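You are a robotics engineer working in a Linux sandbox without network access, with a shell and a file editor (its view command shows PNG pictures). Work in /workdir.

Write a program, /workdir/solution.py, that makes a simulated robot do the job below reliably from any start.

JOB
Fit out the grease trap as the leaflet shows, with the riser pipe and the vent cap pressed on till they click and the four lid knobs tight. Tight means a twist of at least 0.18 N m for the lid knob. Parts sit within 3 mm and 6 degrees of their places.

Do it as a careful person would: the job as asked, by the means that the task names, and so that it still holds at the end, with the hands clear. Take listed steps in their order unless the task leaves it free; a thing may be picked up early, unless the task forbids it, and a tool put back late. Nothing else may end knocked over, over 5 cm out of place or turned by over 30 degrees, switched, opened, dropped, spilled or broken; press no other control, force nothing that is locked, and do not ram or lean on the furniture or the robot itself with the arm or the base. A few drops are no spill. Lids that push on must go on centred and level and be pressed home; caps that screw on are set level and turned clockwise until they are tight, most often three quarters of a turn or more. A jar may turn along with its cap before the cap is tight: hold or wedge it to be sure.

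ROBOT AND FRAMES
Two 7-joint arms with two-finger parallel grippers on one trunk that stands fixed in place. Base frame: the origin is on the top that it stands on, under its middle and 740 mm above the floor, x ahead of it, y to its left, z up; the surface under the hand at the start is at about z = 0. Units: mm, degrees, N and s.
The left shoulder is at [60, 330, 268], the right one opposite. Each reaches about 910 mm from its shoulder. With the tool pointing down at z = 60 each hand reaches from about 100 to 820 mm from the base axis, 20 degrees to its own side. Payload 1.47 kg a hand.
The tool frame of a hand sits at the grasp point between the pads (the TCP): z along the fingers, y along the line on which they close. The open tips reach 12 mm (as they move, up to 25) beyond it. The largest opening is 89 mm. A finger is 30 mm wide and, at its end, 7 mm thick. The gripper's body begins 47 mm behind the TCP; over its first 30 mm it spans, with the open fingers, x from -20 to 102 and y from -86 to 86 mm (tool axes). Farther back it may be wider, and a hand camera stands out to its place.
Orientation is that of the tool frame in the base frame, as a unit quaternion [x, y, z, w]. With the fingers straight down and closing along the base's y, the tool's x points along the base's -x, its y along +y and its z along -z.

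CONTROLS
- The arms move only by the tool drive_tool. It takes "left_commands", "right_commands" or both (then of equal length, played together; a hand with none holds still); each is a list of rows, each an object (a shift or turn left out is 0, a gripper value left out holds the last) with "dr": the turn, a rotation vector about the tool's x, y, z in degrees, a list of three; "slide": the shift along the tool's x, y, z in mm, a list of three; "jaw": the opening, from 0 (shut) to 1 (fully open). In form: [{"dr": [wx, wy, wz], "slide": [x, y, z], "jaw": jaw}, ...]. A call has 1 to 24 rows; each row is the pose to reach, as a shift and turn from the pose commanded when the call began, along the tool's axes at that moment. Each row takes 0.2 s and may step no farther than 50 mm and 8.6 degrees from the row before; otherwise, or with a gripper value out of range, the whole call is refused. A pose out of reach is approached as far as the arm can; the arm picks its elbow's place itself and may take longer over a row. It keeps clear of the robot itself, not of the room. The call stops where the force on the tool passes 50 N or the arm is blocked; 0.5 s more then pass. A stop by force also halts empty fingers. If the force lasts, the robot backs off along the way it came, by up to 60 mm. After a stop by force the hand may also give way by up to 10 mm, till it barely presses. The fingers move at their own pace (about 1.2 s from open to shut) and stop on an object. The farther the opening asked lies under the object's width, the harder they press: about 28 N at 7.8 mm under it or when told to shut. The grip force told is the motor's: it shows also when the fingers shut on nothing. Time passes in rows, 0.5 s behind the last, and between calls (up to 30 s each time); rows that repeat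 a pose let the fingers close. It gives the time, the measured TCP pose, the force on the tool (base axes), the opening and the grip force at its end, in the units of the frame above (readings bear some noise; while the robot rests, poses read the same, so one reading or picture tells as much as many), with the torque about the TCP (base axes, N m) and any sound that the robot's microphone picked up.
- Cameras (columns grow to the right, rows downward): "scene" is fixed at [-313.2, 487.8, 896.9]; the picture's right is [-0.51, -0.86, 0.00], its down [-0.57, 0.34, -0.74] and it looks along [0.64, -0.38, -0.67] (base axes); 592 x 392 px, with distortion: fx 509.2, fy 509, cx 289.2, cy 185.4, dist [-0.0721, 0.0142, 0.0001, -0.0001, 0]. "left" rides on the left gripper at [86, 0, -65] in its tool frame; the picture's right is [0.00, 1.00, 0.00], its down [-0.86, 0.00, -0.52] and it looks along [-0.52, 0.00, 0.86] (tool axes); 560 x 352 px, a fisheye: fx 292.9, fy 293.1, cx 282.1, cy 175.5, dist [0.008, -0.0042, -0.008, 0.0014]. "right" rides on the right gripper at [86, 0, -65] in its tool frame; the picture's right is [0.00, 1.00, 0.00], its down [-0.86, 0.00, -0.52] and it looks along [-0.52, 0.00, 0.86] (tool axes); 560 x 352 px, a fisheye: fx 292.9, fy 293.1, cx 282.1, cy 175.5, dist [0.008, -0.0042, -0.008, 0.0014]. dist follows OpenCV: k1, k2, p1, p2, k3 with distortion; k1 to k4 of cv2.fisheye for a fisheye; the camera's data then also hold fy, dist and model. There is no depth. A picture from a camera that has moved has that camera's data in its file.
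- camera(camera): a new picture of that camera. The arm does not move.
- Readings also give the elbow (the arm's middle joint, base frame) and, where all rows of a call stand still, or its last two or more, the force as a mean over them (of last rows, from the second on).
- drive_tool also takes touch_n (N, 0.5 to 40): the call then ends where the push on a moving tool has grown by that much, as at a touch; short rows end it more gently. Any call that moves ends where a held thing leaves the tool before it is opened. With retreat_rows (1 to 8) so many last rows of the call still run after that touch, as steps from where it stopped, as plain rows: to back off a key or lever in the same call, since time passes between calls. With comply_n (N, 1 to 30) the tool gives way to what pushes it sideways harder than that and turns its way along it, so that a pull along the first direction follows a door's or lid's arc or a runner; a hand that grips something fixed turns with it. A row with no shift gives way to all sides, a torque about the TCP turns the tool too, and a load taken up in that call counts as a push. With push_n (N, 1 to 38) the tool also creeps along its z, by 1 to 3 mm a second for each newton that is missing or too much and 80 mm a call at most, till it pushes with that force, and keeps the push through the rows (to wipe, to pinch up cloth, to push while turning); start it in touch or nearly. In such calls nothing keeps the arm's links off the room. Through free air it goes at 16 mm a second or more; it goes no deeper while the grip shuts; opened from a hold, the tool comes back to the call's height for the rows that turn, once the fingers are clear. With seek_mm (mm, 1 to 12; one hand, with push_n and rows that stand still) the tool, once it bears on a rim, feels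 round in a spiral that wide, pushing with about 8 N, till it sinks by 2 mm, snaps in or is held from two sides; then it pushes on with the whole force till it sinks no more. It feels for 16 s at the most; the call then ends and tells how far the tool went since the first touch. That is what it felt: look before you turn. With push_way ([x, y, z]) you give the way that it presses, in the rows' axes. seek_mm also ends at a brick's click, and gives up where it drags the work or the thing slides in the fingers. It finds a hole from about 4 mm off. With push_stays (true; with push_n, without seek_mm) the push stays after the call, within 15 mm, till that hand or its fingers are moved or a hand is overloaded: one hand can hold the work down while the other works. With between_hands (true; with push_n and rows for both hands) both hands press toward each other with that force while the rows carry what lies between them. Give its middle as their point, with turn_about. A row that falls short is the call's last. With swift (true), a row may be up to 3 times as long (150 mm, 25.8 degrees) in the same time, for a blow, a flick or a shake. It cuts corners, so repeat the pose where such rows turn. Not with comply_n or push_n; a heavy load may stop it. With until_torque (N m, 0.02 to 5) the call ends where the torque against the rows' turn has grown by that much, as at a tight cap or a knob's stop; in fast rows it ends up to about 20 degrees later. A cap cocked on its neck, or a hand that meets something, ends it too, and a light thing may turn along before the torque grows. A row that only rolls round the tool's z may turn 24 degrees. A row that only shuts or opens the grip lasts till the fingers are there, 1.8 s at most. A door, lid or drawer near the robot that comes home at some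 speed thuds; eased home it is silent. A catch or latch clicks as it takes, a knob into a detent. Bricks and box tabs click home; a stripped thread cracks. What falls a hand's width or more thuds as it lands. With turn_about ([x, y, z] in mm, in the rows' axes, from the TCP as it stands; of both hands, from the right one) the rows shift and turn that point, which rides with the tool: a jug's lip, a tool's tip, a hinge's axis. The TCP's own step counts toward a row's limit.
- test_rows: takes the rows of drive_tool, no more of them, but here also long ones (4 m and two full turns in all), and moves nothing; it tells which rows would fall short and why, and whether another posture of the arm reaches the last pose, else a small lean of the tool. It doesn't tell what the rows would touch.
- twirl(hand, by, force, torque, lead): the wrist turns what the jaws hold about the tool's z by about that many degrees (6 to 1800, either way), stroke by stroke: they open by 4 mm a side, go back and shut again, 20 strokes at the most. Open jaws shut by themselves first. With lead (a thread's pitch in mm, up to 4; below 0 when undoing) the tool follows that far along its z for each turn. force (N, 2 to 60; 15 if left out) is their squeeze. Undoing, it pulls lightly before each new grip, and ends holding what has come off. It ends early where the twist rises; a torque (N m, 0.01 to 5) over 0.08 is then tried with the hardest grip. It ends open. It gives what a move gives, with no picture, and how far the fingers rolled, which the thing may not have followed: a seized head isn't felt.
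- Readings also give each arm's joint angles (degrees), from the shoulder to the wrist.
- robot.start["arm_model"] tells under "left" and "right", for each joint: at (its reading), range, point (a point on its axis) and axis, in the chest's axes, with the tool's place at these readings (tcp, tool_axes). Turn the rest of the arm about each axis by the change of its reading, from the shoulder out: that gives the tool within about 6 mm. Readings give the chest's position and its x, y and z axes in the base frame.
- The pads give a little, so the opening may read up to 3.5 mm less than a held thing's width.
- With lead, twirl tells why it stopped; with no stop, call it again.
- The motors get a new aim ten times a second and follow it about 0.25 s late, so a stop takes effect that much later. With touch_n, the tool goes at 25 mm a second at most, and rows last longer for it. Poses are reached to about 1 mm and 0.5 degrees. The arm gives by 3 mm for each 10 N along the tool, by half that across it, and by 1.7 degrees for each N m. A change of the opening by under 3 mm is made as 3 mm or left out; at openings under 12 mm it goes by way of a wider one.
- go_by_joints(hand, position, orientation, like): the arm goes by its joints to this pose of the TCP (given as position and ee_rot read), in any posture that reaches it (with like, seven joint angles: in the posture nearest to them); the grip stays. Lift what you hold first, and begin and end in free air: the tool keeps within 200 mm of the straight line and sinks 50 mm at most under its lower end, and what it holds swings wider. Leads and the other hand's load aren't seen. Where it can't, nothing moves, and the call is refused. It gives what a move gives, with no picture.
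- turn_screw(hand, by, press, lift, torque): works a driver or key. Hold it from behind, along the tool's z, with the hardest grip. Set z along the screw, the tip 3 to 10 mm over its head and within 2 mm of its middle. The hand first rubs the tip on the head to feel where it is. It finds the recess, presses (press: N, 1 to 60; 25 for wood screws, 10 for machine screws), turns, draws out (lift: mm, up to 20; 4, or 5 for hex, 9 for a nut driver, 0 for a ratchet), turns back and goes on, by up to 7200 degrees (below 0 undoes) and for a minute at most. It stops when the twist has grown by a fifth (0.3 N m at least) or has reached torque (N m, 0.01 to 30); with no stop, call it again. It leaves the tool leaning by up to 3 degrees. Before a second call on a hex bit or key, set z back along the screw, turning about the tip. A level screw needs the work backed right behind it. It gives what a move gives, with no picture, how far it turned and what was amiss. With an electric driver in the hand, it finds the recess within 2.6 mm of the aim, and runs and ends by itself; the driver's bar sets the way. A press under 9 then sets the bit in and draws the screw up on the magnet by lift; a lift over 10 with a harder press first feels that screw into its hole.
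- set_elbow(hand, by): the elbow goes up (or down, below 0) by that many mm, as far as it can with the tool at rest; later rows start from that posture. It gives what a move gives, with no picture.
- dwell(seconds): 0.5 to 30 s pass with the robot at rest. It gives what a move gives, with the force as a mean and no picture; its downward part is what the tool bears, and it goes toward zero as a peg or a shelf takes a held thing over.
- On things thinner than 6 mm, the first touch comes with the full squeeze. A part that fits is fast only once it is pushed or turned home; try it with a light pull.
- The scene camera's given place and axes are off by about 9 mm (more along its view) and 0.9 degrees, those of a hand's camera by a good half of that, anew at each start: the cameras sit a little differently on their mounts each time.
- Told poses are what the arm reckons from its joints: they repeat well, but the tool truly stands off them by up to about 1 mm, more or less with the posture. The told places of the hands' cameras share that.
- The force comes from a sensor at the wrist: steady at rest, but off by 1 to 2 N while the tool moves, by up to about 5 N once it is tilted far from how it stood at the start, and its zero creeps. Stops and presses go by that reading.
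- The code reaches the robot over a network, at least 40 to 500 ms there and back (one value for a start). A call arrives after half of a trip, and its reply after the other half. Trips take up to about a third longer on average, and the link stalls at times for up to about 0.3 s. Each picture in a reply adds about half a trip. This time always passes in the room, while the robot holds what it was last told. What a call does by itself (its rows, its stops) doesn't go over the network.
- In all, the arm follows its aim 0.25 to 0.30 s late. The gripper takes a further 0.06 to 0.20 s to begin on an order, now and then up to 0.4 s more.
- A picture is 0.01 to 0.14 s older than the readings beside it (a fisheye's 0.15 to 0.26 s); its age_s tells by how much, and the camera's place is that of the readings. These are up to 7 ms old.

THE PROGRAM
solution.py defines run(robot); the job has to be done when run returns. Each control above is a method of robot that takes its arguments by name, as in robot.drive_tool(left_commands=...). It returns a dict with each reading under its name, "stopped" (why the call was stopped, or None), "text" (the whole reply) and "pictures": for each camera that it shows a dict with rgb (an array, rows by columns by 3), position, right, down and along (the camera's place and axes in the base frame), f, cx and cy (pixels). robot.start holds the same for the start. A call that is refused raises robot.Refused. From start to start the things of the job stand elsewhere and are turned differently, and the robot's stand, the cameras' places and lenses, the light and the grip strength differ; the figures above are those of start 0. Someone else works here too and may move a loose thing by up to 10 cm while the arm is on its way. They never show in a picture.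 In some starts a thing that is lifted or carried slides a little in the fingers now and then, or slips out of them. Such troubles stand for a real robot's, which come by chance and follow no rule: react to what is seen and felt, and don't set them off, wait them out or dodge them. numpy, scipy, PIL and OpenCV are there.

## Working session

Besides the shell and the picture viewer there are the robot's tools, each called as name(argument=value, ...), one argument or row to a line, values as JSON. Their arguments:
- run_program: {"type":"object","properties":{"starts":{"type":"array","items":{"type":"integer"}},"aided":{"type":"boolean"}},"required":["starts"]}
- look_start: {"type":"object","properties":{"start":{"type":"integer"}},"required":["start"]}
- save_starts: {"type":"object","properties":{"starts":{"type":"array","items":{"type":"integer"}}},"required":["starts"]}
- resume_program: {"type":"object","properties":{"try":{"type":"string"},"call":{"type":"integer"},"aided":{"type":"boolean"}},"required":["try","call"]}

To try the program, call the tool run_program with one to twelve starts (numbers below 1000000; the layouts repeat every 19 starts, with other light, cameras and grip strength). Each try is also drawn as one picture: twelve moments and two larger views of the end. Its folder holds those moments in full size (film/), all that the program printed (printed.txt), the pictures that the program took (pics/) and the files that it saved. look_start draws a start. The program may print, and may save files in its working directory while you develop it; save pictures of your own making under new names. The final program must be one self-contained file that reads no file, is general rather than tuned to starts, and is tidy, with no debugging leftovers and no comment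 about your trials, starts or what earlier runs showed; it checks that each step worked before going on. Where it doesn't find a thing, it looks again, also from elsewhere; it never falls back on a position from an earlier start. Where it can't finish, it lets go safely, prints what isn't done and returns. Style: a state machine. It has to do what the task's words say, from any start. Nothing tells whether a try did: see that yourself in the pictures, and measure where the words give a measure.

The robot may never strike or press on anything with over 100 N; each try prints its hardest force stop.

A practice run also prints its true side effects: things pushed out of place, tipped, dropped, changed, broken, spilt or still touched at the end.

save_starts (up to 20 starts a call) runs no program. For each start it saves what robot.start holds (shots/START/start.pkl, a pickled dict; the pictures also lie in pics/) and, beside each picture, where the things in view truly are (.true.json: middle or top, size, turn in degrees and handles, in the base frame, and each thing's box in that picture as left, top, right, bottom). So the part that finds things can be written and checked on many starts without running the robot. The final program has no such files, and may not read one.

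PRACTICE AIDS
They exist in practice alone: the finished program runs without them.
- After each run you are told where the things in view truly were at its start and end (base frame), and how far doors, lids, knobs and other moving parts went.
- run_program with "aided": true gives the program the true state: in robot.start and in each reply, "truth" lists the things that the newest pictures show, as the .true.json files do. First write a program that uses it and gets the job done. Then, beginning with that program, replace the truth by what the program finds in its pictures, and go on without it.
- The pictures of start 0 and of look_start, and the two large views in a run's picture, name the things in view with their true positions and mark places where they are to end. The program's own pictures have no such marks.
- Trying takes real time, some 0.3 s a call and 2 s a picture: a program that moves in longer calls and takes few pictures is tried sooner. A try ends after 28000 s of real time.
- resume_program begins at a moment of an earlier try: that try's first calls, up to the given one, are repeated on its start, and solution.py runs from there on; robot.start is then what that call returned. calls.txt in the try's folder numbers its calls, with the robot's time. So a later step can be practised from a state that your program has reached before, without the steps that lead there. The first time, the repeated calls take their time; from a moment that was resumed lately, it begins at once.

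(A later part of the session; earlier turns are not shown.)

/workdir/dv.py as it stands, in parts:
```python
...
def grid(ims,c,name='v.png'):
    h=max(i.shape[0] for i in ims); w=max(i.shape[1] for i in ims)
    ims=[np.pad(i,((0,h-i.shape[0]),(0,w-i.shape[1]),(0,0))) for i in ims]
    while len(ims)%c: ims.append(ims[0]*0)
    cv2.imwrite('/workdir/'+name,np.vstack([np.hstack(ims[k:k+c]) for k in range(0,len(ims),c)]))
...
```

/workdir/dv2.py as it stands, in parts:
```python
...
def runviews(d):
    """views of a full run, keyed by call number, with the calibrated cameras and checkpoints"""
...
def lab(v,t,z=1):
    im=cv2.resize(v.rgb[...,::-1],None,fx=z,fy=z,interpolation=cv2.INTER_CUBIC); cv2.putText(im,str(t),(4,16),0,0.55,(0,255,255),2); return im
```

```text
truly, parts that move: snapper wheel stem slides from 0 (shut) to 4 (open) mm: -0 at the start, -0 to -0 on the way, -0 at the end; tile snapper lever turns from 0 (shut) to 55 (open) degrees: -0 at the start, -0 to -0 on the way, -0 at the end; snapper scoring carriage slides from 0 (shut) to 270 (open) mm: 0 at the start, 0 to 0 on the way, 0 at the end; green trial tile slides from 0 (shut) to 4 (open) mm: 0 at the start, 0 to 0 on the way, 0 at the end; cream trial tile slides from 0 (shut) to 4 (open) mm: 0 at the start, 0 to 0 on the way, 0 at the end
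DROPPED riser share 0.96 [312. 337. 229.]
Setback in SET_DOWN: dropped on purpose
Setback in RECOVER: the riser slipped out of the fingers
DONE riser [([335.0, -250.0, 80.0], -115.0, 0)] setbacks 2 plans 3
DROPPED inlet baffle share 0.46 [393. -26. 298.]
Setback in INSERT: dropped on purpose
Setback in RECOVER: the inlet baffle slipped out of the fingers
DONE inlet baffle [([335.0, -116.0, 62.0], 90.0, 0)] setbacks 2 plans 4
DONE outlet baffle [([335.0, -210.0, 60.0], -90.0, 0)] setbacks 0 plans 1
Setback in PICK: the basket is no longer where it was
DONE basket [([334.0, -74.0, 62.0], -90.0, 0)] setbacks 1 plans 2
DONE lid [([335.0, -161.0, 138.0], -90.0, 0)] setbacks 0 plans 1
DROPPED knob share 0.54 [ 419. -103.  261.]
Setback in INSERT: dropped on purpose
Setback in RECOVER: the knob slipped out of the fingers
Setback in DRAG: the left hand was stopped on its way down: stopped in row 6 (left hand): the force on the tool changed by as much as was asked; the commanded pose now lies on the row's line, as far along as the tool got
Setback in PLAN: no hand can take the knob as it lies
Setback in PLAN: no hand can take the knob as it lies
Setback in PLAN: no hand can take the knob as it lies
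Setback in PLAN: no hand can take the knob as it lies
Setback in PLAN: no hand can take the knob as it lies
Setback in PLAN: no hand can take the knob as it lies
Setback in PLAN: no hand can take the knob as it lies
Setback in PLAN: no hand can take the knob as it lies
GAVE UP knob [([371.0, -21.0, 13.0], 163.0, 90), ([562.0, 232.0, 10.0], -53.0, 0), ([178.0, 30.0, 10.0], -1.0, 0)]
DONE knob [([371.0, -21.0, 13.0], 163.0, 90), ([562.0, 232.0, 10.0], -53.0, 0), ([178.0, 30.0, 10.0], -1.0, 0)] setbacks 11 plans 10
DROPPED cap share 0.37 [381. -99. 240.]
Setback in INSERT: dropped on purpose
Setback in RECOVER: the cap slipped out of the fingers
DONE cap [([336.0, -251.0, 134.0], -43.0, 0)] setbacks 2 plans 2
The grease trap is fitted out.

start 200: the program ran to its end; ended at 1925 s after 869 calls; force stops 0; side effects: none; picture: runs/050_start200/film.png
truly, at the start (base frame, mm): grease trap tank middle [335.0, -60.0, 67.0], turned -90.0 degrees; inlet baffle middle [397.0, 345.0, 59.0], turned -78.0 degrees; outlet baffle middle [407.0, 296.0, 57.0], turned -78.0 degrees; strainer basket middle [431.0, 209.0, 59.0], turned -78.0 degrees; trap lid middle [399.0, -404.0, 38.0], turned -1.0 degrees; riser pipe middle [278.0, 149.0, 27.0], turned 1.0 degrees; lid knob middle [160.0, 355.0, 13.0], turned -134.0 degrees; lid knob middle [368.0, 459.0, 10.0], turned -179.0 degrees; lid knob middle [161.0, 102.0, 10.0], turned -102.0 degrees; lid knob middle [470.0, 153.0, 18.0], turned -64.0 degrees; vent cap middle [335.0, 230.0, 18.0], turned -88.0 degrees; leaflet middle [603.0, -60.0, 133.0], turned -90.0 degrees; trap parts board middle [356.0, 250.0, 17.0], turned -78.0 degrees; trap lid board middle [345.0, -360.0, 9.0], turned -84.0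 degrees
truly, at the end (base frame, mm): 
truly, parts that move: tile snapper lever turns from 0 (shut) to 55 (open) degrees: -0 at the start, -0 to -0 on the way, -0 at the end; snapper wheel stem slides from 0 (shut) to 4 (open) mm: -0 at the start, -0 to -0 on the way, -0 at the end; snapper scoring wheel turns from 0 (shut) to 360 (open) degrees: 0 at the start, 0 to 0 on the way, 0 at the end; snapper scoring carriage slides from 0 (shut) to 270 (open) mm: -0 at the start, -0 to -0 on the way, -0 at the end; green trial tile slides from 0 (shut) to 4 (open) mm: 0 at the start, 0 to 0 on the way, 0 at the end
DROPPED riser share 0.75 [255. 286. 219.]
Setback in SET_DOWN: dropped on purpose
Setback in RECOVER: the riser slipped out of the fingers
DONE riser [([335.0, -150.0, 80.0], -43.0, 0)] setbacks 2 plans 3
DROPPED inlet baffle share 0.06 [426. 223. 286.]
Setback in INSERT: dropped on purpose
Setback in RECOVER: the inlet baffle slipped out of the fingers
DONE inlet baffle [([334.0, -15.0, 62.0], -90.0, 0)] setbacks 2 plans 3
DONE outlet baffle [([335.0, -110.0, 60.0], 90.0, 0)] setbacks 0 plans 1
DONE basket [([335.0, 25.0, 62.0], -90.0, 0)] setbacks 0 plans 1
DONE lid [([335.0, -61.0, 138.0], -90.0, 0)] setbacks 0 plans 1
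DROPPED knob share 0.35 [269.  33. 218.]
Setback in INSERT: dropped on purpose
Setback in RECOVER: the knob slipped out of the fingers
DONE knob [([160.0, 355.0, 13.0], -134.0, 90), ([382.0, 466.0, 10.0], -166.0, 0), ([420.0, -160.0, 131.0], 84.0, 0), ([470.0, 154.0, 18.0], -64.0, 0)] setbacks 2 plans 4
DROPPED cap share 0.22 [388.  43. 242.]
Setback in INSERT: dropped on purpose
Setback in RECOVER: the cap slipped out of the fingers
Setback in INSERT: the tank is no longer where it was
Setback in INSERT: the tank is no longer where it was
Setback in INSERT: the tank is no longer where it was
Setback in INSERT: the tank is no longer where it was
Setback in INSERT: the tank is no longer where it was
Setback in INSERT: the right hand was stopped on its way: stopped (right hand): the held thing left the tool; the commanded pose is now the measured one
Setback in RECOVER: the cap slipped out of the fingers
Setback in SET_DOWN: the left hand was stopped on its way: stopped (left hand): the held thing left the tool; the commanded pose is now the measured one
Setback in RECOVER: the cap slipped out of the fingers
GAVE UP cap [([206.0, -227.0, 16.0], -12.0, 113)]
DONE cap [([206.0, -227.0, 16.0], -12.0, 113)] setbacks 11 plans 7
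The grease trap is fitted out.

start 201: the program ran to its end; ended at 1953 s after 755 calls; force stops 0; side effects: none; picture: runs/050_start201/film.png
truly, at the start (base frame, mm): grease trap tank middle [335.0, -210.0, 67.0], turned -90.0 degrees; inlet baffle middle [397.0, 195.0, 59.0], turned -78.0 degrees; outlet baffle middle [407.0, 146.0, 57.0], turned -78.0 degrees; strainer basket middle [430.0, 59.0, 59.0], turned -78.0 degrees; trap lid middle [297.0, -555.0, 38.0], turned -172.0 degrees; riser pipe middle [96.0, -65.0, 19.0], turned 99.0 degrees; lid knob middle [463.0, -67.0, 10.0], turned -26.0 degrees; lid knob middle [497.0, 279.0, 10.0], turned -15.0 degrees; lid knob middle [187.0, 253.0, 10.0], turned -10.0 degrees; lid knob middle [105.0, 174.0, 10.0], turned -178.0 degrees; vent cap middle [305.0, 60.0, 18.0], turned -90.0 degrees; leaflet middle [603.0, -210.0, 133.0], turned -90.0 degrees; trap parts board middle [355.0, 100.0, 17.0], turned -78.0 degrees; trap lid board middle [310.0, -520.0, 9.0], turned -80.0 degrees
truly, at the end (base frame, mm): grease trap tank middle [335.0, -210.0, 67.0], turned -90.0 degrees; trap lid middle [336.0, -210.0, 138.0], turned -90.0 degrees; lid knob middle [463.0, -67.0, 10.0], turned -26.0 degrees; lid knob middle [497.0, 279.0, 10.0], turned -15.0 degrees; lid knob middle [187.0, 253.0, 10.0], turned -10.0 degrees; lid knob middle [420.0, -110.0, 131.0], turned -82.0 degrees; vent cap middle [336.0, -300.0, 134.0], turned -160.0 degrees
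truly, parts that move: snapper scoring carriage slides from 0 (shut) to 270 (open) mm: -0 at the start, -0 to -0 on the way, -0 at the end
Setback in PICK: the riser slipped out of the fingers
DROPPED riser share 0.82 [232.  21. 240.]
Setback in SET_DOWN: dropped on purpose
Setback in RECOVER: the riser slipped out of the fingers
Setback in PICK: the riser is no longer where it was
DONE riser [([335.0, -300.0, 80.0], 48.0, 0)] setbacks 4 plans 5
DONE inlet baffle [([334.0, -165.0, 62.0], -90.0, 0)] setbacks 0 plans 1
DROPPED outlet baffle share 0.89 [ 325. -275.  304.]
Setback in INSERT: dropped on purpose
Setback in RECOVER: the outlet baffle slipped out of the fingers
Setback in PLAN: no hand can take the outlet baffle as it lies
Setback in PLAN: no hand can take the outlet baffle as it lies
Setback in PLAN: no hand can take the outlet baffle as it lies
Setback in PLAN: no hand can take the outlet baffle as it lies
Setback in PLAN: no hand can take the outlet baffle as it lies
Setback in PLAN: no hand can take the outlet baffle as it lies
Setback in PLAN: no hand can take the outlet baffle as it lies
Setback in PLAN: no hand can take the outlet baffle as it lies
Setback in PLAN: no hand can take the outlet baffle as it lies
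GAVE UP outlet baffle [([349.0, -226.0, 58.0], 90.0, 90)]
DONE outlet baffle [([349.0, -226.0, 58.0], 90.0, 90)] setbacks 11 plans 13
DONE basket [([335.0, -123.0, 62.0], -90.0, 0)] setbacks 0 plans 1
DONE lid [([336.0, -210.0, 138.0], -90.0, 0)] setbacks 0 plans 1
DROPPED knob share 0.44 [364.  12. 217.]
Setback in INSERT: dropped on purpose
Setback in RECOVER: the knob slipped out of the fingers
DONE knob [([463.0, -67.0, 10.0], -26.0, 0), ([497.0, 279.0, 10.0], -15.0, 0), ([187.0, 253.0, 10.0], -10.0, 0), ([420.0, -110.0, 131.0], -82.0, 0)] setbacks 2 plans 3
DROPPED cap share 0.39 [ 378. -170.  228.]
Setback in INSERT: dropped on purpose
Setback in RECOVER: the cap slipped out of the fingers
DONE cap [([336.0, -300.0, 134.0], -160.0, 0)] setbacks 2 plans 2
The grease trap is fitted out.

start 202: the program ran to its end; ended at 1557 s after 679 calls; force stops 0; side effects: none; picture: runs/050_start202/film.png
truly, at the start (base frame, mm): grease trap tank middle [310.0, -92.0, 67.0], turned 179.0 degrees; inlet baffle middle [397.0, 345.0, 59.0], turned -78.0 degrees; outlet baffle middle [407.0, 296.0, 57.0], turned -78.0 degrees; strainer basket middle [431.0, 209.0, 59.0], turned -78.0 degrees; trap lid middle [332.0, -424.0, 38.0], turned -174.0 degrees; riser pipe middle [271.0, 298.0, 27.0], turned -49.0 degrees; lid knob middle [206.0, 309.0, 18.0], turned -70.0 degrees; lid knob middle [433.0, 76.0, 10.0], turned 161.0 degrees; lid knob middle [348.0, 72.0, 10.0], turned 2.0 degrees; lid knob middle [373.0, 445.0, 10.0], turned -100.0 degrees; vent cap middle [297.0, 247.0, 18.0], turned -78.0 degrees; leaflet middle [603.0, -60.0, 133.0], turned -90.0 degrees; trap parts board middle [356.0, 250.0, 17.0], turned -78.0 degrees
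truly, at the end (base frame, mm): grease trap tank middle [310.0, -92.0, 67.0], turned 179.0 degrees; trap lid middle [310.0, -92.0, 138.0], turned 179.0 degrees; lid knob middle [408.0, -179.0, 131.0], turned -163.0 degrees; lid knob middle [433.0, 76.0, 10.0], turned 161.0 degrees; lid knob middle [348.0, 72.0, 10.0], turned 2.0 degrees; lid knob middle [373.0, 445.0, 10.0], turned -100.0 degrees; vent cap middle [220.0, -90.0, 134.0], turned 96.0 degrees
truly, parts that move: green trial tile slides from 0 (shut) to 4 (open) mm: 0 at the start, 0 to 0 on the way, 0 at the end; snapper scoring carriage slides from 0 (shut) to 270 (open) mm: -0 at the start, -0 to -0 on the way, -0 at the end
DROPPED riser share 0.82 [273.  96. 230.]
Setback in SET_DOWN: dropped on purpose
Setback in RECOVER: the riser slipped out of the fingers
DONE riser [([220.0, -90.0, 80.0], -36.0, 0)] setbacks 2 plans 4
DONE inlet baffle [([355.0, -93.0, 62.0], -1.0, 0)] setbacks 0 plans 1
DROPPED outlet baffle share 0.22 [403. 103. 297.]
Setback in INSERT: dropped on purpose
Setback in RECOVER: the outlet baffle slipped out of the fingers
DONE outlet baffle [([260.0, -91.0, 60.0], 179.0, 0)] setbacks 2 plans 2
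DONE basket [([396.0, -93.0, 62.0], 179.0, 0)] setbacks 0 plans 1
DONE lid [([310.0, -92.0, 138.0], 179.0, 0)] setbacks 0 plans 1
DROPPED knob share 0.03 [241. 211. 225.]
Setback in INSERT: dropped on purpose
Setback in RECOVER: the knob slipped out of the fingers
Setback in PICK: the knob is no longer where it was
Setback in INSERT: the tank is no longer where it was
Setback in INSERT: the tank is no longer where it was
Setback in INSERT: the tank is no longer where it was
DONE knob [([408.0, -179.0, 131.0], -164.0, 0), ([433.0, 76.0, 10.0], 161.0, 0), ([348.0, 72.0, 10.0], 2.0, 0), ([373.0, 445.0, 10.0], -100.0, 0)] setbacks 6 plans 5
DROPPED cap share 0.81 [ 208. -124.  240.]
Setback in INSERT: dropped on purpose
Setback in RECOVER: the cap slipped out of the fingers
DONE cap [([220.0, -90.0, 134.0], 96.0, 0)] setbacks 2 plans 2
The grease trap is fitted out.

start 203: the program ran to its end; ended at 1882 s after 734 calls; force stops 0; side effects: none; picture: runs/050_start203/film.png
truly, at the start (base frame, mm): grease trap tank middle [295.0, 131.0, 67.0], turned 175.0 degrees; inlet baffle middle [397.0, 545.0, 59.0], turned -78.0 degrees; outlet baffle middle [407.0, 496.0, 57.0], turned -78.0 degrees; strainer basket middle [410.0, 367.0, 59.0], turned 108.0 degrees; trap lid middle [320.0, -157.0, 38.0], turned 14.0 degrees; riser pipe middle [340.0, 655.0, 19.0], turned 132.0 degrees; lid knob middle [79.0, 542.0, 10.0], turned 55.0 degrees; lid knob middle [73.0, 246.0, 10.0], turned 23.0 degrees; lid knob middle [279.0, 508.0, 18.0], turned -23.0 degrees; lid knob middle [309.0, 336.0, 18.0], turned -103.0 degrees; vent cap middle [303.0, 389.0, 18.0], turned -85.0 degrees; leaflet middle [603.0, 140.0, 133.0], turned -90.0 degrees; trap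 parts board middle [356.0, 450.0, 17.0], turned -78.0 degrees
truly, at the end (base frame, mm): grease trap tank middle [295.0, 131.0, 67.0], turned 175.0 degrees; trap lid middle [296.0, 130.0, 138.0], turned 175.0 degrees; lid knob middle [349.0, 365.0, 18.0], turned 169.0 degrees; lid knob middle [73.0, 246.0, 10.0], turned 23.0 degrees; lid knob middle [279.0, 506.0, 18.0], turned -28.0 degrees; lid knob middle [309.0, 337.0, 18.0], turned -103.0 degrees; vent cap middle [206.0, 138.0, 134.0], turned 72.0 degrees
truly, parts that move: green trial tile slides from 0 (shut) to 4 (open) mm: 0 at the start, 0 to 0 on the way, 0 at the end; tile snapper lever turns from 0 (shut) to 55 (open) degrees: -0 at the start, -0 to -0 on the way, -0 at the end; cream trial tile slides from 0 (shut) to 4 (open) mm: 0 at the start, 0 to 0 on the way, 0 at the end; snapper wheel stem slides from 0 (shut) to 4 (open) mm: -0 at the start, -0 to -0 on the way, -0 at the end; snapper scoring wheel turns from 0 (shut) to 360 (open) degrees: 0 at the start, 0 to 0 on the way, 0 at the end; snapper scoring carriage slides from 0 (shut) to 270 (open) mm: 0 at the start, 0 to 0 on the way, 0 at the end
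DROPPED riser share 0.37 [261. 596. 210.]
Setback in SET_DOWN: dropped on purpose
Setback in RECOVER: the riser slipped out of the fingers
DONE riser [([206.0, 139.0, 80.0], 80.0, 0)] setbacks 2 plans 4
DONE inlet baffle [([340.0, 127.0, 62.0], 175.0, 0)] setbacks 0 plans 1
DROPPED outlet baffle share 0.36 [372. 238. 298.]
Setback in INSERT: dropped on purpose
Setback in RECOVER: the outlet baffle slipped out of the fingers
DONE outlet baffle [([246.0, 136.0, 60.0], 175.0, 0)] setbacks 2 plans 3
DONE basket [([382.0, 124.0, 62.0], 174.0, 0)] setbacks 0 plans 1
DONE lid [([296.0, 130.0, 138.0], 175.0, 0)] setbacks 0 plans 1
DROPPED knob share 0.54 [394. 368. 213.]
Setback in INSERT: dropped on purpose
Setback in RECOVER: the knob slipped out of the fingers
Setback in PICK: the knob is no longer where it was
Setback in PICK: the knob is no longer where it was
Setback in PICK: the knob is no longer where it was
Setback in PLAN: no hand can take the knob as it lies
Setback in PICK: the knob is no longer where it was
Setback in PICK: the knob is no longer where it was
Setback in PICK: the knob is no longer where it was
Setback in PLAN: no hand can take the knob as it lies
Setback in PICK: the knob is no longer where it was
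GAVE UP knob [([349.0, 365.0, 18.0], 169.0, 180), ([73.0, 246.0, 10.0], 23.0, 0), ([279.0, 506.0, 18.0], -28.0, 0), ([309.0, 337.0, 18.0], -103.0, 0)]
DONE knob [([349.0, 365.0, 18.0], 169.0, 180), ([73.0, 246.0, 10.0], 23.0, 0), ([279.0, 506.0, 18.0], -28.0, 0), ([309.0, 337.0, 18.0], -103.0, 0)] setbacks 11 plans 10
DROPPED cap share 0.16 [297. 239. 213.]
Setback in INSERT: dropped on purpose
Setback in RECOVER: the cap slipped out of the fingers
DONE cap [([206.0, 138.0, 134.0], 72.0, 0)] setbacks 2 plans 4
The grease trap is fitted out.

start 204: the program ran to its end; ended at 2818 s after 1123 calls; force stops 0; side effects: none; picture: runs/050_start204/film.png
truly, at the start (base frame, mm): grease trap tank middle [335.0, -10.0, 67.0], turned -90.0 degrees; inlet baffle middle [394.0, 398.0, 59.0], turned -79.0 degrees; outlet baffle middle [404.0, 349.0, 57.0], turned -79.0 degrees; strainer basket middle [475.0, 283.0, 59.0], turned -88.0 degrees; trap lid middle [295.0, -374.0, 38.0], turned -171.0 degrees; riser pipe middle [305.0, 207.0, 27.0], turned -88.0 degrees; lid knob middle [455.0, 526.0, 10.0], turned -25.0 degrees; lid knob middle [251.0, 182.0, 18.0], turned 99.0 degrees; lid knob middle [157.0, 468.0, 10.0], turned 97.0 degrees; lid knob middle [250.0, 389.0, 18.0], turned -177.0 degrees; vent cap middle [287.0, 295.0, 18.0], turned -156.0 degrees; leaflet middle [612.0, -11.0, 133.0], turned -88.0 degrees; trap parts board middle [352.0, 303.0, 17.0], turned -79.0 degrees
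truly, at the end (base frame, mm): grease trap tank middle [335.0, -10.0, 67.0], turned -90.0 degrees; trap lid middle [335.0, -9.0, 144.0], turned -90.0 degrees; riser pipe middle [292.0, 135.0, 20.0], turned 84.0 degrees; lid knob middle [455.0, 526.0, 10.0], turned -25.0 degrees; lid knob middle [251.0, 182.0, 18.0], turned 99.0 degrees; lid knob middle [420.0, -110.0, 132.0], turned 159.0 degrees; lid knob middle [250.0, 389.0, 18.0], turned -177.0 degrees; vent cap middle [287.0, 295.0, 18.0], turned -156.0 degrees
truly, parts that move: tile snapper lever turns from 0 (shut) to 55 (open) degrees: -0 at the start, -0 to -0 on the way, -0 at the end; green trial tile slides from 0 (shut) to 4 (open) mm: 0 at the start, 0 to 0 on the way, 0 at the end; cream trial tile slides from 0 (shut) to 4 (open) mm: 0 at the start, 0 to 0 on the way, 0 at the end; snapper scoring carriage slides from 0 (shut) to 270 (open) mm: -0 at the start, -0 to -0 on the way, -0 at the end
 baffle as it lies
Setback in PLAN: no hand can take the outlet baffle as it lies
Setback in PLAN: no hand can take the outlet baffle as it lies
Setback in PLAN: no hand can take the outlet baffle as it lies
Setback in PLAN: no hand can take the outlet baffle as it lies
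Setback in PLAN: no hand can take the outlet baffle as it lies
Setback in PLAN: no hand can take the outlet baffle as it lies
Setback in PLAN: no hand can take the outlet baffle as it lies
Setback in PLAN: no hand can take the outlet baffle as it lies
GAVE UP outlet baffle [([291.0, -71.0, 79.0], 177.0, 110)]
DONE outlet baffle [([291.0, -71.0, 79.0], 177.0, 110)] setbacks 11 plans 12
DONE basket [([335.0, 75.0, 62.0], 90.0, 0)] setbacks 0 plans 1
Setback in INSERT: the lid did not go in
Setback in INSERT: the lid did not go in
Setback in INSERT: the right hand was stopped on its way down: stopped in row 3 (right hand): the force on the tool changed by as much as was asked; the commanded pose now lies on the row's line, as far along as the tool got
Setback in INSERT: the lid did not go in
Setback in INSERT: the lid did not go in
Setback in INSERT: the lid did not go in
Setback in INSERT: the lid did not go in
Setback in INSERT: the lid did not go in
Setback in INSERT: the lid did not go in
Setback in INSERT: the lid did not go in
Setback in INSERT: the lid did not go in
GAVE UP lid [([335.0, -9.0, 144.0], -90.0, 4)]
DONE lid [([335.0, -9.0, 144.0], -90.0, 4)] setbacks 11 plans 4
DROPPED knob share 0.51 [503. 144. 278.]
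Setback in INSERT: dropped on purpose
Setback in RECOVER: the knob slipped out of the fingers
DONE knob [([455.0, 526.0, 10.0], -25.0, 0), ([251.0, 182.0, 18.0], 99.0, 0), ([420.0, -110.0, 132.0], 159.0, 0), ([250.0, 389.0, 18.0], -177.0, 0)] setbacks 2 plans 2
Setback in PLAN: no hand can take the cap as it lies
Setback in PLAN: no hand can take the cap as it lies
Setback in PLAN: no hand can take the cap as it lies
Setback in PLAN: no hand can take the cap as it lies
Setback in PLAN: no hand can take the cap as it lies
Setback in PLAN: no hand can take the cap as it lies
Setback in PLAN: no hand can take the cap as it lies
Setback in PLAN: no hand can take the cap as it lies
Setback in PLAN: no hand can take the cap as it lies
Setback in PLAN: no hand can take the cap as it lies
Setback in PLAN: no hand can take the cap as it lies
GAVE UP cap [([287.0, 295.0, 18.0], -156.0, 0)]
DONE cap [([287.0, 295.0, 18.0], -156.0, 0)] setbacks 11 plans 11
The grease trap is fitted out.

start 205: the program ran to its end; ended at 1659 s after 685 calls; force stops 0; side effects: none; picture: runs/050_start205/film.png
truly, at the start (base frame, mm): grease trap tank middle [335.0, -160.0, 67.0], turned -90.0 degrees; inlet baffle middle [397.0, 245.0, 59.0], turned -78.0 degrees; outlet baffle middle [407.0, 196.0, 57.0], turned -78.0 degrees; strainer basket middle [430.0, 109.0, 59.0], turned -78.0 degrees; trap lid middle [313.0, -496.0, 38.0], turned -4.0 degrees; riser pipe middle [316.0, 23.0, 27.0], turned -163.0 degrees; lid knob middle [336.0, 364.0, 10.0], turned -114.0 degrees; lid knob middle [194.0, 216.0, 18.0], turned 143.0 degrees; lid knob middle [42.0, 199.0, 10.0], turned 56.0 degrees; lid knob middle [283.0, 356.0, 10.0], turned -131.0 degrees; vent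 cap middle [297.0, 147.0, 18.0], turned -78.0 degrees; trap parts board middle [355.0, 150.0, 17.0], turned -78.0 degrees; leaflet middle [605.0, -172.0, 133.0], turned -91.0 degrees
truly, at the end (base frame, mm): grease trap tank middle [335.0, -160.0, 67.0], turned -90.0 degrees; trap lid middle [335.0, -161.0, 138.0], turned -90.0 degrees; lid knob middle [336.0, 364.0, 10.0], turned -114.0 degrees; lid knob middle [194.0, 216.0, 18.0], turned 143.0 degrees; lid knob middle [420.0, -60.0, 131.0], turned 23.0 degrees; lid knob middle [283.0, 356.0, 10.0], turned -131.0 degrees; vent cap middle [336.0, -251.0, 134.0], turned 72.0 degrees
truly, parts that move: tile snapper lever turns from 0 (shut) to 55 (open) degrees: -0 at the start, -0 to -0 on the way, -0 at the end; green trial tile slides from 0 (shut) to 4 (open) mm: 0 at the start, 0 to 0 on the way, 0 at the end; cream trial tile slides from 0 (shut) to 4 (open) mm: 0 at the start, 0 to 0 on the way, 0 at the end
DROPPED riser share 0.06 [236. -14. 223.]
Setback in SET_DOWN: dropped on purpose
Setback in RECOVER: the riser slipped out of the fingers
DONE riser [([335.0, -250.0, 80.0], 22.0, 0)] setbacks 2 plans 4
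DROPPED inlet baffle share 0.34 [406.  13. 297.]
Setback in INSERT: dropped on purpose
Setback in RECOVER: the inlet baffle slipped out of the fingers
Setback in PICK: the inlet baffle slipped out of the fingers
Setback in SET_DOWN: there is no clear way for the right hand
DONE inlet baffle [([335.0, -116.0, 62.0], 90.0, 0)] setbacks 4 plans 7
DONE outlet baffle [([335.0, -210.0, 60.0], -90.0, 0)] setbacks 0 plans 1
DONE basket [([334.0, -73.0, 62.0], -90.0, 0)] setbacks 0 plans 1
DONE lid [([336.0, -161.0, 138.0], -90.0, 0)] setbacks 0 plans 1
DROPPED knob share 0.35 [207.  48. 230.]
Setback in INSERT: dropped on purpose
Setback in RECOVER: the knob slipped out of the fingers
DONE knob [([336.0, 364.0, 10.0], -114.0, 0), ([194.0, 216.0, 18.0], 143.0, 0), ([420.0, -60.0, 131.0], 23.0, 0), ([283.0, 356.0, 10.0], -131.0, 0)] setbacks 2 plans 2
DROPPED cap share 0.18 [372.   2. 228.]
Setback in INSERT: dropped on purpose
Setback in RECOVER: the cap slipped out of the fingers
DONE cap [([336.0, -251.0, 134.0], 72.0, 0)] setbacks 2 plans 2
The grease trap is fitted out.

start 206: the program ran to its end; ended at 2759 s after 1478 calls; force stops 0; side effects: none; picture: runs/050_start206/film.png
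truly, at the start (base frame, mm): grease trap tank middle [285.0, -210.0, 67.0], turned -90.0 degrees; inlet baffle middle [347.0, 195.0, 59.0], turned -78.0 degrees; outlet baffle middle [357.0, 146.0, 57.0], turned -78.0 degrees; strainer basket middle [380.0, 59.0, 59.0], turned -78.0 degrees; trap lid middle [235.0, -556.0, 38.0], turned -166.0 degrees; riser pipe middle [217.0, 277.0, 19.0], turned -43.0 degrees; lid knob middle [359.0, 297.0, 10.0], turned -157.0 degrees; lid knob middle [95.0, 236.0, 10.0], turned 111.0 degrees; lid knob middle [262.0, -28.0, 18.0], turned -132.0 degrees; lid knob middle [135.0, -68.0, 10.0], turned 12.0 degrees; vent cap middle [273.0, 73.0, 18.0], turned -160.0 degrees; leaflet middle [553.0, -210.0, 133.0], turned -90.0 degrees; trap parts board middle [305.0, 100.0, 17.0], turned -78.0 degrees; trap lid board middle [265.0, -541.0, 9.0], turned -80.0 degrees; tile snapper lever middle [837.0, -642.0, 291.0], turned to -0.0 degrees (shut 0.0, open 55.0); snapper wheel stem middle [878.0, -325.0, 169.0], slid to -0.0 (shut 0.0, open 4.0)
truly, at the end (base frame, mm): grease trap tank middle [285.0, -210.0, 67.0], turned -90.0 degrees; trap lid middle [286.0, -211.0, 138.0], turned -90.0 degrees; lid knob middle [359.0, 297.0, 10.0], turned -157.0 degrees; lid knob middle [274.0, 76.0, 18.0], turned 45.0 degrees; lid knob middle [262.0, -28.0, 18.0], turned -132.0 degrees; lid knob middle [134.0, -69.0, 10.0], turned 13.0 degrees; vent cap middle [286.0, -301.0, 134.0], turned -51.0 degrees; orange work t-shirt middle [262.0, -818.0, 44.0], its own corners (two of the hem, then the upper outer ends) [[270.0, -912.0, 3.0], [244.0, -808.0, 2.0], [391.0, -899.0, 12.0], [202.0, -887.0, 1.0]], the middle of its top edge [294.0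, -708.0, 5.0], 12% lying open
truly, parts that move: tile snapper lever turns from 0 (shut) to 55 (open) degrees: -0 at the start, -0 to -0 on the way, -0 at the end; snapper wheel stem slides from 0 (shut) to 4 (open) mm: -0 at the start, -0 to -0 on the way, -0 at the end; snapper scoring carriage slides from 0 (shut) to 270 (open) mm: 0 at the start, 0 to 0 on the way, 0 at the end; green trial tile slides from 0 (shut) to 4 (open) mm: 0 at the start, 0 to 0 on the way, 0 at the end; snapper scoring wheel turns from 0 (shut) to 360 (open) degrees: 0 at the start, 0 to 0 on the way, 0 at the end; cream trial tile slides from 0 (shut) to 4 (open) mm: 0 at the start, 0 to 0 on the way, 0 at the end
DROPPED riser share 0.40 [190.  60. 214.]
Setback in SET_DOWN: dropped on purpose
Setback in RECOVER: the riser slipped out of the fingers
DONE riser [([285.0, -300.0, 80.0], 98.0, 0)] setbacks 2 plans 6
DROPPED inlet baffle share 0.85 [ 262. -203.  292.]
Setback in INSERT: dropped on purpose
Setback in RECOVER: the inlet baffle slipped out of the fingers
DONE inlet baffle [([286.0, -165.0, 62.0], -90.0, 0)] setbacks 2 plans 4
DONE outlet baffle [([285.0, -261.0, 60.0], 90.0, 0)] setbacks 0 plans 1
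DONE basket [([284.0, -124.0, 62.0], -90.0, 0)] setbacks 0 plans 1
DONE lid [([286.0, -210.0, 138.0], -90.0, 0)] setbacks 0 plans 1
DROPPED knob share 0.50 [333.   4. 232.]
Setback in INSERT: dropped on purpose
Setback in RECOVER: the knob slipped out of the fingers
Setback in PLAN: no hand can take the knob as it lies
Setback in PLAN: no hand can take the knob as it lies
Setback in PLAN: no hand can take the knob as it lies
Setback in PLAN: no hand can take the knob as it lies
Setback in PICK: the knob is no longer where it was
A view was left out: there is no clear way for the left hand
Setback in LOCATE: the knob is nowhere to be seen
Setback in PLAN: no hand can take the knob as it lies
GAVE UP knob [([359.0, 297.0, 10.0], -157.0, 0), ([274.0, 76.0, 18.0], 45.0, 180), ([262.0, -28.0, 18.0], -132.0, 0), ([134.0, -69.0, 10.0], 13.0, 0)]
DONE knob [([359.0, 297.0, 10.0], -157.0, 0), ([274.0, 76.0, 18.0], 45.0, 180), ([262.0, -28.0, 18.0], -132.0, 0), ([134.0, -69.0, 10.0], 13.0, 0)] setbacks 11 plans 7
DROPPED cap share 0.42 [ 307. -164.  281.]
Setback in INSERT: dropped on purpose
Setback in RECOVER: the cap slipped out of the fingers
DONE cap [([286.0, -301.0, 134.0], -51.0, 0)] setbacks 2 plans 2
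The grease trap is fitted out.

start 207: the program ran to its end; ended at 2468 s after 1123 calls; force stops 0; side effects: trap riser on the floor; picture: runs/050_start207/film.png
truly, at the start (base frame, mm): grease trap tank middle [287.0, -54.0, 67.0], turned -8.0 degrees; inlet baffle middle [397.0, 345.0, 59.0], turned -78.0 degrees; outlet baffle middle [407.0, 296.0, 57.0], turned -78.0 degrees; strainer basket middle [431.0, 209.0, 59.0], turned -78.0 degrees; trap lid middle [369.0, -355.0, 38.0], turned -173.0 degrees; riser pipe middle [501.0, 451.0, 19.0], turned -158.0 degrees; lid knob middle [336.0, 164.0, 18.0], turned -19.0 degrees; lid knob middle [261.0, 356.0, 18.0], turned 72.0 degrees; lid knob middle [121.0, 116.0, 10.0], turned -26.0 degrees; lid knob middle [258.0, 303.0, 18.0], turned -70.0 degrees; vent cap middle [297.0, 247.0, 18.0], turned -78.0 degrees; trap parts board middle [356.0, 250.0, 17.0], turned -78.0 degrees; leaflet middle [603.0, -60.0, 133.0], turned -90.0 degrees
truly, at the end (base frame, mm): grease trap tank middle [287.0, -54.0, 67.0], turned -8.0 degrees; trap lid middle [287.0, -54.0, 138.0], turned -8.0 degrees; lid knob middle [336.0, 164.0, 18.0], turned -19.0 degrees; lid knob middle [261.0, 356.0, 18.0], turned 72.0 degrees; lid knob middle [375.0, -151.0, 131.0], turned 118.0 degrees; lid knob middle [258.0, 303.0, 18.0], turned -70.0 degrees; vent cap middle [376.0, -66.0, 134.0], turned 27.0 degrees
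truly, parts that move: tile snapper lever turns from 0 (shut) to 55 (open) degrees: -0 at the start, -0 to -0 on the way, -0 at the end; green trial tile slides from 0 (shut) to 4 (open) mm: 0 at the start, 0 to 0 on the way, 0 at the end; cream trial tile slides from 0 (shut) to 4 (open) mm: 0 at the start, 0 to 0 on the way, 0 at the end; snapper wheel stem slides from 0 (shut) to 4 (open) mm: -0 at the start, -0 to -0 on the way, -0 at the end; snapper scoring wheel turns from 0 (shut) to 360 (open) degrees: 0 at the start, 0 to 0 on the way, 0 at the end; snapper scoring carriage slides from 0 (shut) to 270 (open) mm: 0 at the start, 0 to 0 on the way, 0 at the end
DROPPED riser share 0.08 [574. 426. 220.]
Setback in SET_DOWN: dropped on purpose
Setback in RECOVER: the riser slipped out of the fingers
Setback in LOCATE: the riser is nowhere to be seen
Setback in LOCATE: the riser is nowhere to be seen
Setback in LOCATE: the riser is nowhere to be seen
GAVE UP riser [([287.0, 1099.0, -721.0], 148.0, 92)]
DONE riser [([287.0, 1099.0, -721.0], 148.0, 92)] setbacks 11 plans 1
DONE inlet baffle [([242.0, -47.0, 62.0], -7.0, 0)] setbacks 0 plans 1
DROPPED outlet baffle share 0.32 [416.  82. 287.]
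Setback in INSERT: dropped on purpose
Setback in RECOVER: the outlet baffle slipped out of the fingers
Setback in SET_DOWN: the outlet baffle slipped out of the fingers
DONE outlet baffle [([336.0, -59.0, 60.0], -7.0, 0)] setbacks 3 plans 3
DONE basket [([201.0, -42.0, 62.0], 172.0, 0)] setbacks 0 plans 1
DONE lid [([287.0, -54.0, 138.0], -8.0, 0)] setbacks 0 plans 1
Setback in PICK: the knob is no longer where it was
DROPPED knob share 0.98 [ 371. -154.  219.]
Setback in INSERT: dropped on purpose
Setback in RECOVER: the knob slipped out of the fingers
DONE knob [([336.0, 164.0, 18.0], -19.0, 0), ([261.0, 356.0, 18.0], 72.0, 0), ([375.0, -151.0, 131.0], 118.0, 0), ([258.0, 303.0, 18.0], -70.0, 0)] setbacks 3 plans 2
DROPPED cap share 0.92 [ 364. -140.  217.]
Setback in INSERT: dropped on purpose
Setback in RECOVER: the cap slipped out of the fingers
DONE cap [([376.0, -66.0, 134.0], 27.0, 0)] setbacks 2 plans 5
The grease trap is fitted out.
```

```bash
cd /workdir; grep -n -B7 -m2 "tank is no longer" runs/050_start200/trace.txt | cut -c1-200;  grep -n -B7 -m1 "tank is no longer" runs/050_start202/trace.txt | cut -c1-200; grep -n -B14 -A12 "did not click" runs/050_start196/trace.txt | cut -c1-170
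```

```text
280-   642 refit cap (0.61, 1.0, 0.6) at [283.7 216.   23. ] t90.0 err [-0.3 -1.   0. ] true t89
281-   645 gripped right 30.0 
282-[647 t1475 cpu218] INSERT cap
283-   651 load cap [(0.65, [-1.9, 0.6, 1.9, 0.0, -0.0, 0.0]), (0.68, [-3.2, 0.6, 2.8, 0.0, -1.5, -0.0])] at [ 333.1 -147.8  264.5] t0.0 err [-0.9  2.2  1.5] true t1
284-   651 refit closed tank (0.43, 0.98, 1.0) at [334.7 -59.5  67. ] t0.0 err [-0.3  0.5  0. ] true t0 dyaw -0.0
285-   655 load cap [(0.69, [-0.6, 0.0, 0.5, 0.0, -0.0, 0.0]), (0.7, [-0.8, 0.0, 0.7, 0.0, -0.2, -0.0])] at [ 334.2 -148.8  157.2] t0.0 err [-0.8  3.2  2.2] true t1
286-   655 refit closed tank (0.47, 0.07, 3.8) at [334.2 -61.6  67. ] t0.0 err [-0.8 -1.6  0. ] true t0 dyaw -0.7
287:Setback in INSERT: the tank is no longer where it was
--
300-   688 refit cap (0.6, 1.0, 0.3) at [287.7 217.7  23.7] t87.3 err [-1.3 -0.3  0.7] true t89
301-   691 gripped right 30.0 
302-[693 t1561 cpu223] INSERT cap
303-   697 load cap [(0.65, [-2.3, 0.6, 2.6, 0.0, 0.0, -0.0]), (0.69, [-2.5, 0.7, 3.1, 0.0, 1.6, 0.0])] at [ 334.2 -149.4  265.2] t0.1 err [-0.8  2.6  2.2] true t2
304-   697 refit closed tank (0.43, 1.0, 1.9) at [334.4 -61.1  67. ] t0.0 err [-0.6 -1.1  0. ] true t0 dyaw -0.4
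305-   701 load cap [(0.69, [16.0, 0.3, 3.7, 0.0, -0.0, -0.0]), (0.78, [25.5, -0.3, -5.6, -0.0, 2.8, 0.0])] at [ 333.9 -162.8  133.7] t2.7 err [ -0.1  -8.8 -20.3] true t2
306-   701 refit closed tank (0.53, 0.07, 1.9) at [334.5 -62.1  67. ] t0.0 err [-0.5 -2.1  0. ] true t0 dyaw 0.0
307:Setback in INSERT: the tank is no longer where it was
229-   476 refit knob (0.64, 0.87, 1.5) at [280.7 165.9  22.4] t90.5 err [ 0.7 -0.1  1.4] true t90
230-   479 gripped right 26.0 
231-[481 t1046 cpu169] INSERT knob
232-   485 load knob [(0.61, [-0.8, 0.7, 1.5, -0.0, -0.0, -0.0]), (0.67, [-0.4, 0.7, 0.9, -0.0, -2.0, -0.0])] at [ 407.9 -176.9  260.7] t0.2 err [-0.1  1.1 -0.3] true t1
233-   485 refit closed tank (0.43, 0.99, 3.5) at [310.5 -94.1  67. ] t0.0 err [ 0.5 -2.1  0. ] true t0 dyaw 0.3
234-   489 load knob [(0.65, [-0.5, 0.1, 0.4, -0.0, 0.0, -0.0]), (0.68, [0.1, 0.0, -0.3, 0.0, -1.8, -0.0])] at [ 409.3 -179.4  156.5] t0.3 err [-0.7  1.6  0.5] true t1
235-   489 refit closed tank (0.58, 0.29, 4.5) at [310.  -91.3  67. ] t0.0 err [0.  0.7 0. ] true t0 dyaw -0.3
236:Setback in INSERT: the tank is no longer where it was
65-   135 load riser [(0.66, [-0.2, 0.0, 0.1, 0.0, 0.0, 0.0]), (0.68, [0.2, -0.0, 0.1, 0.0, 0.5, 0.0])] at [335.2 249.9 106.5] t0.2 err [ 0.2 -0.1  0.5] true t0
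66-   135 refit tank (0.52, 1.0, 1.6) at [336.4 339.1  67. ] t0.0 err [ 1.4 -0.9  0. ] true t0 dyaw -0.4
67-   137 inserted left ((1.7), array([ 0.5, -0.1,  0.2])) 
68-   138 pushed left 1.5 
69-[142 t310 cpu68] PRESS riser
70-   147 refit tank (0.52, 1.0, 1.2) at [335.9 339.7  67. ] t0.0 err [ 0.9 -0.3  0. ] true t0 dyaw -0.2
71-   147 refit riser (0.63, 1.0, 1.7) at [335.9 248.9  81.5] t0.0 err [ 0.9 -1.1  0.5] true t0
72-   147 refit riser (0.65, 1.0, 2.6) at [335.9 248.9  81.5] t0.0 err [ 0.9 -1.1  0.5] true t0
73-   147 refit riser (0.38, 1.0, 2.7) at [336.  248.6  85.6] t0.0 err [ 1.  -1.4  4.6] true t0
74-   147 refit riser (0.39, 1.0, 6.8) at [336.  248.2  85.4] t0.0 err [ 1.  -1.8  4.4] true t0
75-   149 press touch left 1.4 
76-   150 press left (14, (1.1), False, array([-3.6,  1.9, 13.1]), 25.3) 
77-   151 press left (24, (0.8), False, array([-6. ,  3.4, 23.4]), 26.0) 
78-   152 press left (32, (1.5), False, array([-2.1,  1.1,  4. ]), 25.3) 
79:Setback in PRESS: the riser did not click
80-[154 t328 cpu68] RECOVER riser
81-[154 t328 cpu68] PRESS riser
82-   158 refit tank (0.5, 1.0, 0.2) at [336.  339.9  67. ] t0.0 err [ 1.  -0.1  0. ] true t0 dyaw -0.2
83-   158 refit riser (0.63, 1.0, 1.5) at [336.  248.9  81.1] t0.0 err [ 1.  -1.1  0.1] true t0
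84-   158 refit riser (0.63, 1.0, 3.0) at [336.  249.   81.2] t0.0 err [ 1.  -1.   0.2] true t0
85-   158 refit riser (0.37, 1.0, 1.9) at [336.5 251.5  88.1] t0.0 err [1.5 1.5 7.1] true t0
86-   158 refit riser (0.37, 1.0, 6.7) at [336.  248.7  85.4] t0.0 err [ 1.  -1.3  4.4] true t0
87-   160 press touch left 1.4 
88-   161 press left (14, (1.0), False, array([-3.6,  1. , 13. ]), 25.5) 
89-   162 press left (24, (1.0), False, array([-6.3,  1.5, 21.2]), 25.5) 
90-   163 press left (32, (-0.2), True, array([-9.8,  5.9, 34.2]), 23.5) 
91-[165 t346 cpu68] VERIFY riser
```

```bash
cd /workdir; python3 q1.py 050_start196 150 152 | cut -c1-520; cat > t95.py <<'E'
from dv2 import *
ims=[]
for d,k in (('050_start200',655),('050_start200',701),('050_start202',489)):
    V,cps,R,first=runviews('runs/'+d); ims.append(lab(V[k],k))
for d,k in (('050_start198',250),):
    V,cps,R,first=runviews('runs/'+d)
grid(ims,3)
E
python3 t95.py; grep -n -A14 "DROPPED inlet" runs/050_start198/trace.txt | cut -c1-220; grep -n -A26 "DROPPED knob" runs/050_start203/trace.txt | cut -c1-250 | sed 's/(0.0, 0.0), //g'
```

```text
150 drive_tool left {'push_n': 14, 'rows': (6, {'slide': [0.0, 0.0, 0.0]})} t 321.3 [337.2, 249.9, 132.2] [16.0, -28.0, 0.0, 160.0, 0.0, 48.0, 105.0] F [-3.6, 1.9, 13.1] op 25.3 left joints allow a turn about the tool's z of: [330.0, -110.0]
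151 drive_tool left {'push_n': 24, 'rows': (6, {'slide': [0.0, 0.0, 0.0]})} t 323.9 [337.6, 249.7, 131.9] [16.0, -28.0, 0.0, 160.0, 1.0, 48.0, 105.0] F [-6.0, 3.4, 23.4] op 26.0 left joints allow a turn about the tool's z of: [330.0, -110.0]
152 drive_tool left {'push_n': 32, 'rows': (6, {'slide': [0.0, 0.0, 0.0]})} t 324.8 [335.9, 249.3, 132.6] [15.0, -28.0, 1.0, 160.0, 1.0, 49.0, 106.0] F [-2.1, 1.1, 4.0] op 25.3 left joints allow a turn about the tool's z of: [330.0, -110.0] | stopped in row 2 (left hand): the held thing left the tool; the commanded pose is now the measured one
[(76, 'thud'), (163, 'snap'), (192, 'thud'), (401, 'thud'), (529, 'thud'), (649, 'snap')]
89:DROPPED inlet baffle share 0.35 [407.  14. 297.]
90-Setback in INSERT: dropped on purpose
91-[183 t387 cpu94] RECOVER inlet baffle
92-Setback in RECOVER: the inlet baffle slipped out of the fingers
93-[183 t387 cpu94] RECOVER inlet baffle
94-[183 t387 cpu94] LOCATE inlet baffle
95-   193 inspect inlet baffle [(0.11, 0.23), (0.0, 0.08), (0.0, 0.12), (0.0, 0.11), (0.1, 0.2), (0.0, 0.24), (0.04, 0.12), (0.01, 0.13)] at [266.  107.7  12. ] t87.2 err [ -4.   41.7 -47. ] true t180 dyaw 3.1
96-   254 inspect inlet baffle [(0.05, 0.19), (0.03, 0.18), (0.0, 0.15), (0.0, 0.14), (0.04, 0.11), (0.02, 0.12)] at [270.1 112.4  12. ] t87.2 err [  0.1  46.4 -47. ] true t180 dyaw 5.5
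97-   263 inspect inlet baffle [(0.1, 0.25), (0.0, 0.09), (0.0, 0.15), (0.0, 0.12), (0.07, 0.16), (0.04, 0.16)] at [266.7 113.   12. ] t87.2 err [ -3.3  47.  -47. ] true t180 dyaw 6.1
98-   273 inspect inlet baffle [(0.0, 0.13), (0.0, 0.0), (0.0, 0.0)] at [ -99.7 -903.3    4. ] t87.2 err [-369.7 -969.3  -55. ] true t180 dyaw -89.3
99-   282 inspect inlet baffle [(0.0, 0.04), (0.0, 0.0), (0.0, 0.0)] at [  48.9 -851.3   51. ] t0.0 err [-221.1 -917.3   -8. ] true t180 dyaw 87.8
100-   345 inspect inlet baffle [(0.0, 0.04), (0.0, 0.0), (0.0, 0.0)] at [  85.6 -885.2   51. ] t0.0 err [-184.4 -951.2   -8. ] true t180 dyaw 74.3
101-   355 inspect inlet baffle [(0.08, 0.2), (0.0, 0.09), (0.0, 0.22), (0.0, 0.24), (0.09, 0.24), (0.0, 0.23)] at [280.1  66.8  59.5] t166.4 err [10.1  0.8  0.5] true t180 dyaw 3.8
102-   364 inspect inlet baffle [(0.09, 0.26), (0.0, 0.11), (0.0, 0.12), (0.0, 0.13), (0.01, 0.09), (0.0, 0.14)] at [266.8 112.8  12. ] t87.2 err [ -3.2  46.8 -47. ] true t180 dyaw 5.6
103-   373 inspect inlet baffle [(0.05, 0.21), (0.03, 0.21), (0.0, 0.14), (0.0, 0.08), (0.01, 0.07), (0.01, 0.11)] at [270.9  26.3  12. ] t87.2 err [  0.9 -39.7 -47. ] true t180 dyaw 0.9
208:DROPPED knob share 0.54 [394. 368. 213.]
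209-Setback in INSERT: dropped on purpose
210-[418 t983 cpu130] RECOVER knob
211-Setback in RECOVER: the knob slipped out of the fingers
212-[418 t983 cpu130] RECOVER knob
213-[418 t983 cpu130] LOCATE knob
214-   428 inspect knob [(0.47, 0.57), (0.03, 0.11), (0.02, 0.04), (0.02, 0.03), (0.13, 0.44), (0.03, 0.08), (0.04, 0.34), (0.11, 0.46), ((0.12), 0.22), ((0.1), 0.07), ((0.06), -0.04), ((0.05), -0.05)] at [350.4 36
215-   428 refit knob (0.66, 0.68, 0.5) at [310.  336.6  18. ] t0.0 err [ 1.  -0.4  0. ] true t0
216-   428 refit cap (0.73, 0.98, 0.2) at [304.3 389.9  17.3] t0.0 err [ 1.3 -0.1 -0.7] true t0
217-   428 refit knob (0.51, 0.66, 2.6) at [280.1 509.   19.8] t55.0 err [1.1 3.  1.8] true t0
218-   434 inspect knob [(0.41, 0.46), (0.12, 0.45), (0.26, 0.46)] at [350.3 365.   18. ] t180.0 err [ 1.3 -0.   0. ] true t180
219-[434 t1017 cpu140] PLAN knob
220-   plan knob left lean 128 w 27 cost 21.2 (5.4 3.1) op 46 38 spot [362. 360.  30.] tilt 89
221-[434 t1017 cpu154] PICK knob
222-   439 refit knob (0.15, 0.79, 0.4) at [350.7 365.1  18. ] t180.0 err [1.7 0.1 0. ] true t180
223-Setback in PICK: the knob is no longer where it was
224-[439 t1050 cpu155] RECOVER knob
225-[440 t1053 cpu155] LOCATE knob
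226-   450 inspect knob [(0.44, 0.54), (0.03, 0.09), (0.29, 0.54), (0.02, 0.05), (0.02, 0.04), (0.03, 0.07), (0.03, 0.07), (0.04, 0.46), (0.04, 0.46), ((0.08), 0.01), ((0.08), 0.01), ((0.08), 0.01), ((0.07), -0.0)] at [350.5 3
227-   450 refit knob (0.66, 0.61, 0.6) at [310.1 336.6  18. ] t0.0 err [ 1.1 -0.4  0. ] true t0
228-   450 refit cap (0.74, 0.98, 0.2) at [304.2 389.4  17.3] t0.0 err [ 1.2 -0.6 -0.7] true t0
229-   450 refit knob (0.51, 0.63, 2.8) at [280.5 508.9  19.8] t55.0 err [1.5 2.9 1.8] true t0
230-   456 inspect knob [(0.37, 0.45), (0.24, 0.45)] at [350.2 364.9  18. ] t180.0 err [ 1.2 -0.1  0. ] true t180
231-[456 t1093 cpu165] PLAN knob
232-   plan knob left lean 128 w 27 cost 21.1 (5.2 3.1) op 46 38 spot [362. 360.  30.] tilt 89
233-[456 t1093 cpu178] PICK knob
234-   461 refit knob (0.14, 0.79, 1.4) at [350.  366.3  18. ] t180.0 err [1.  1.3 0. ] true t180
```

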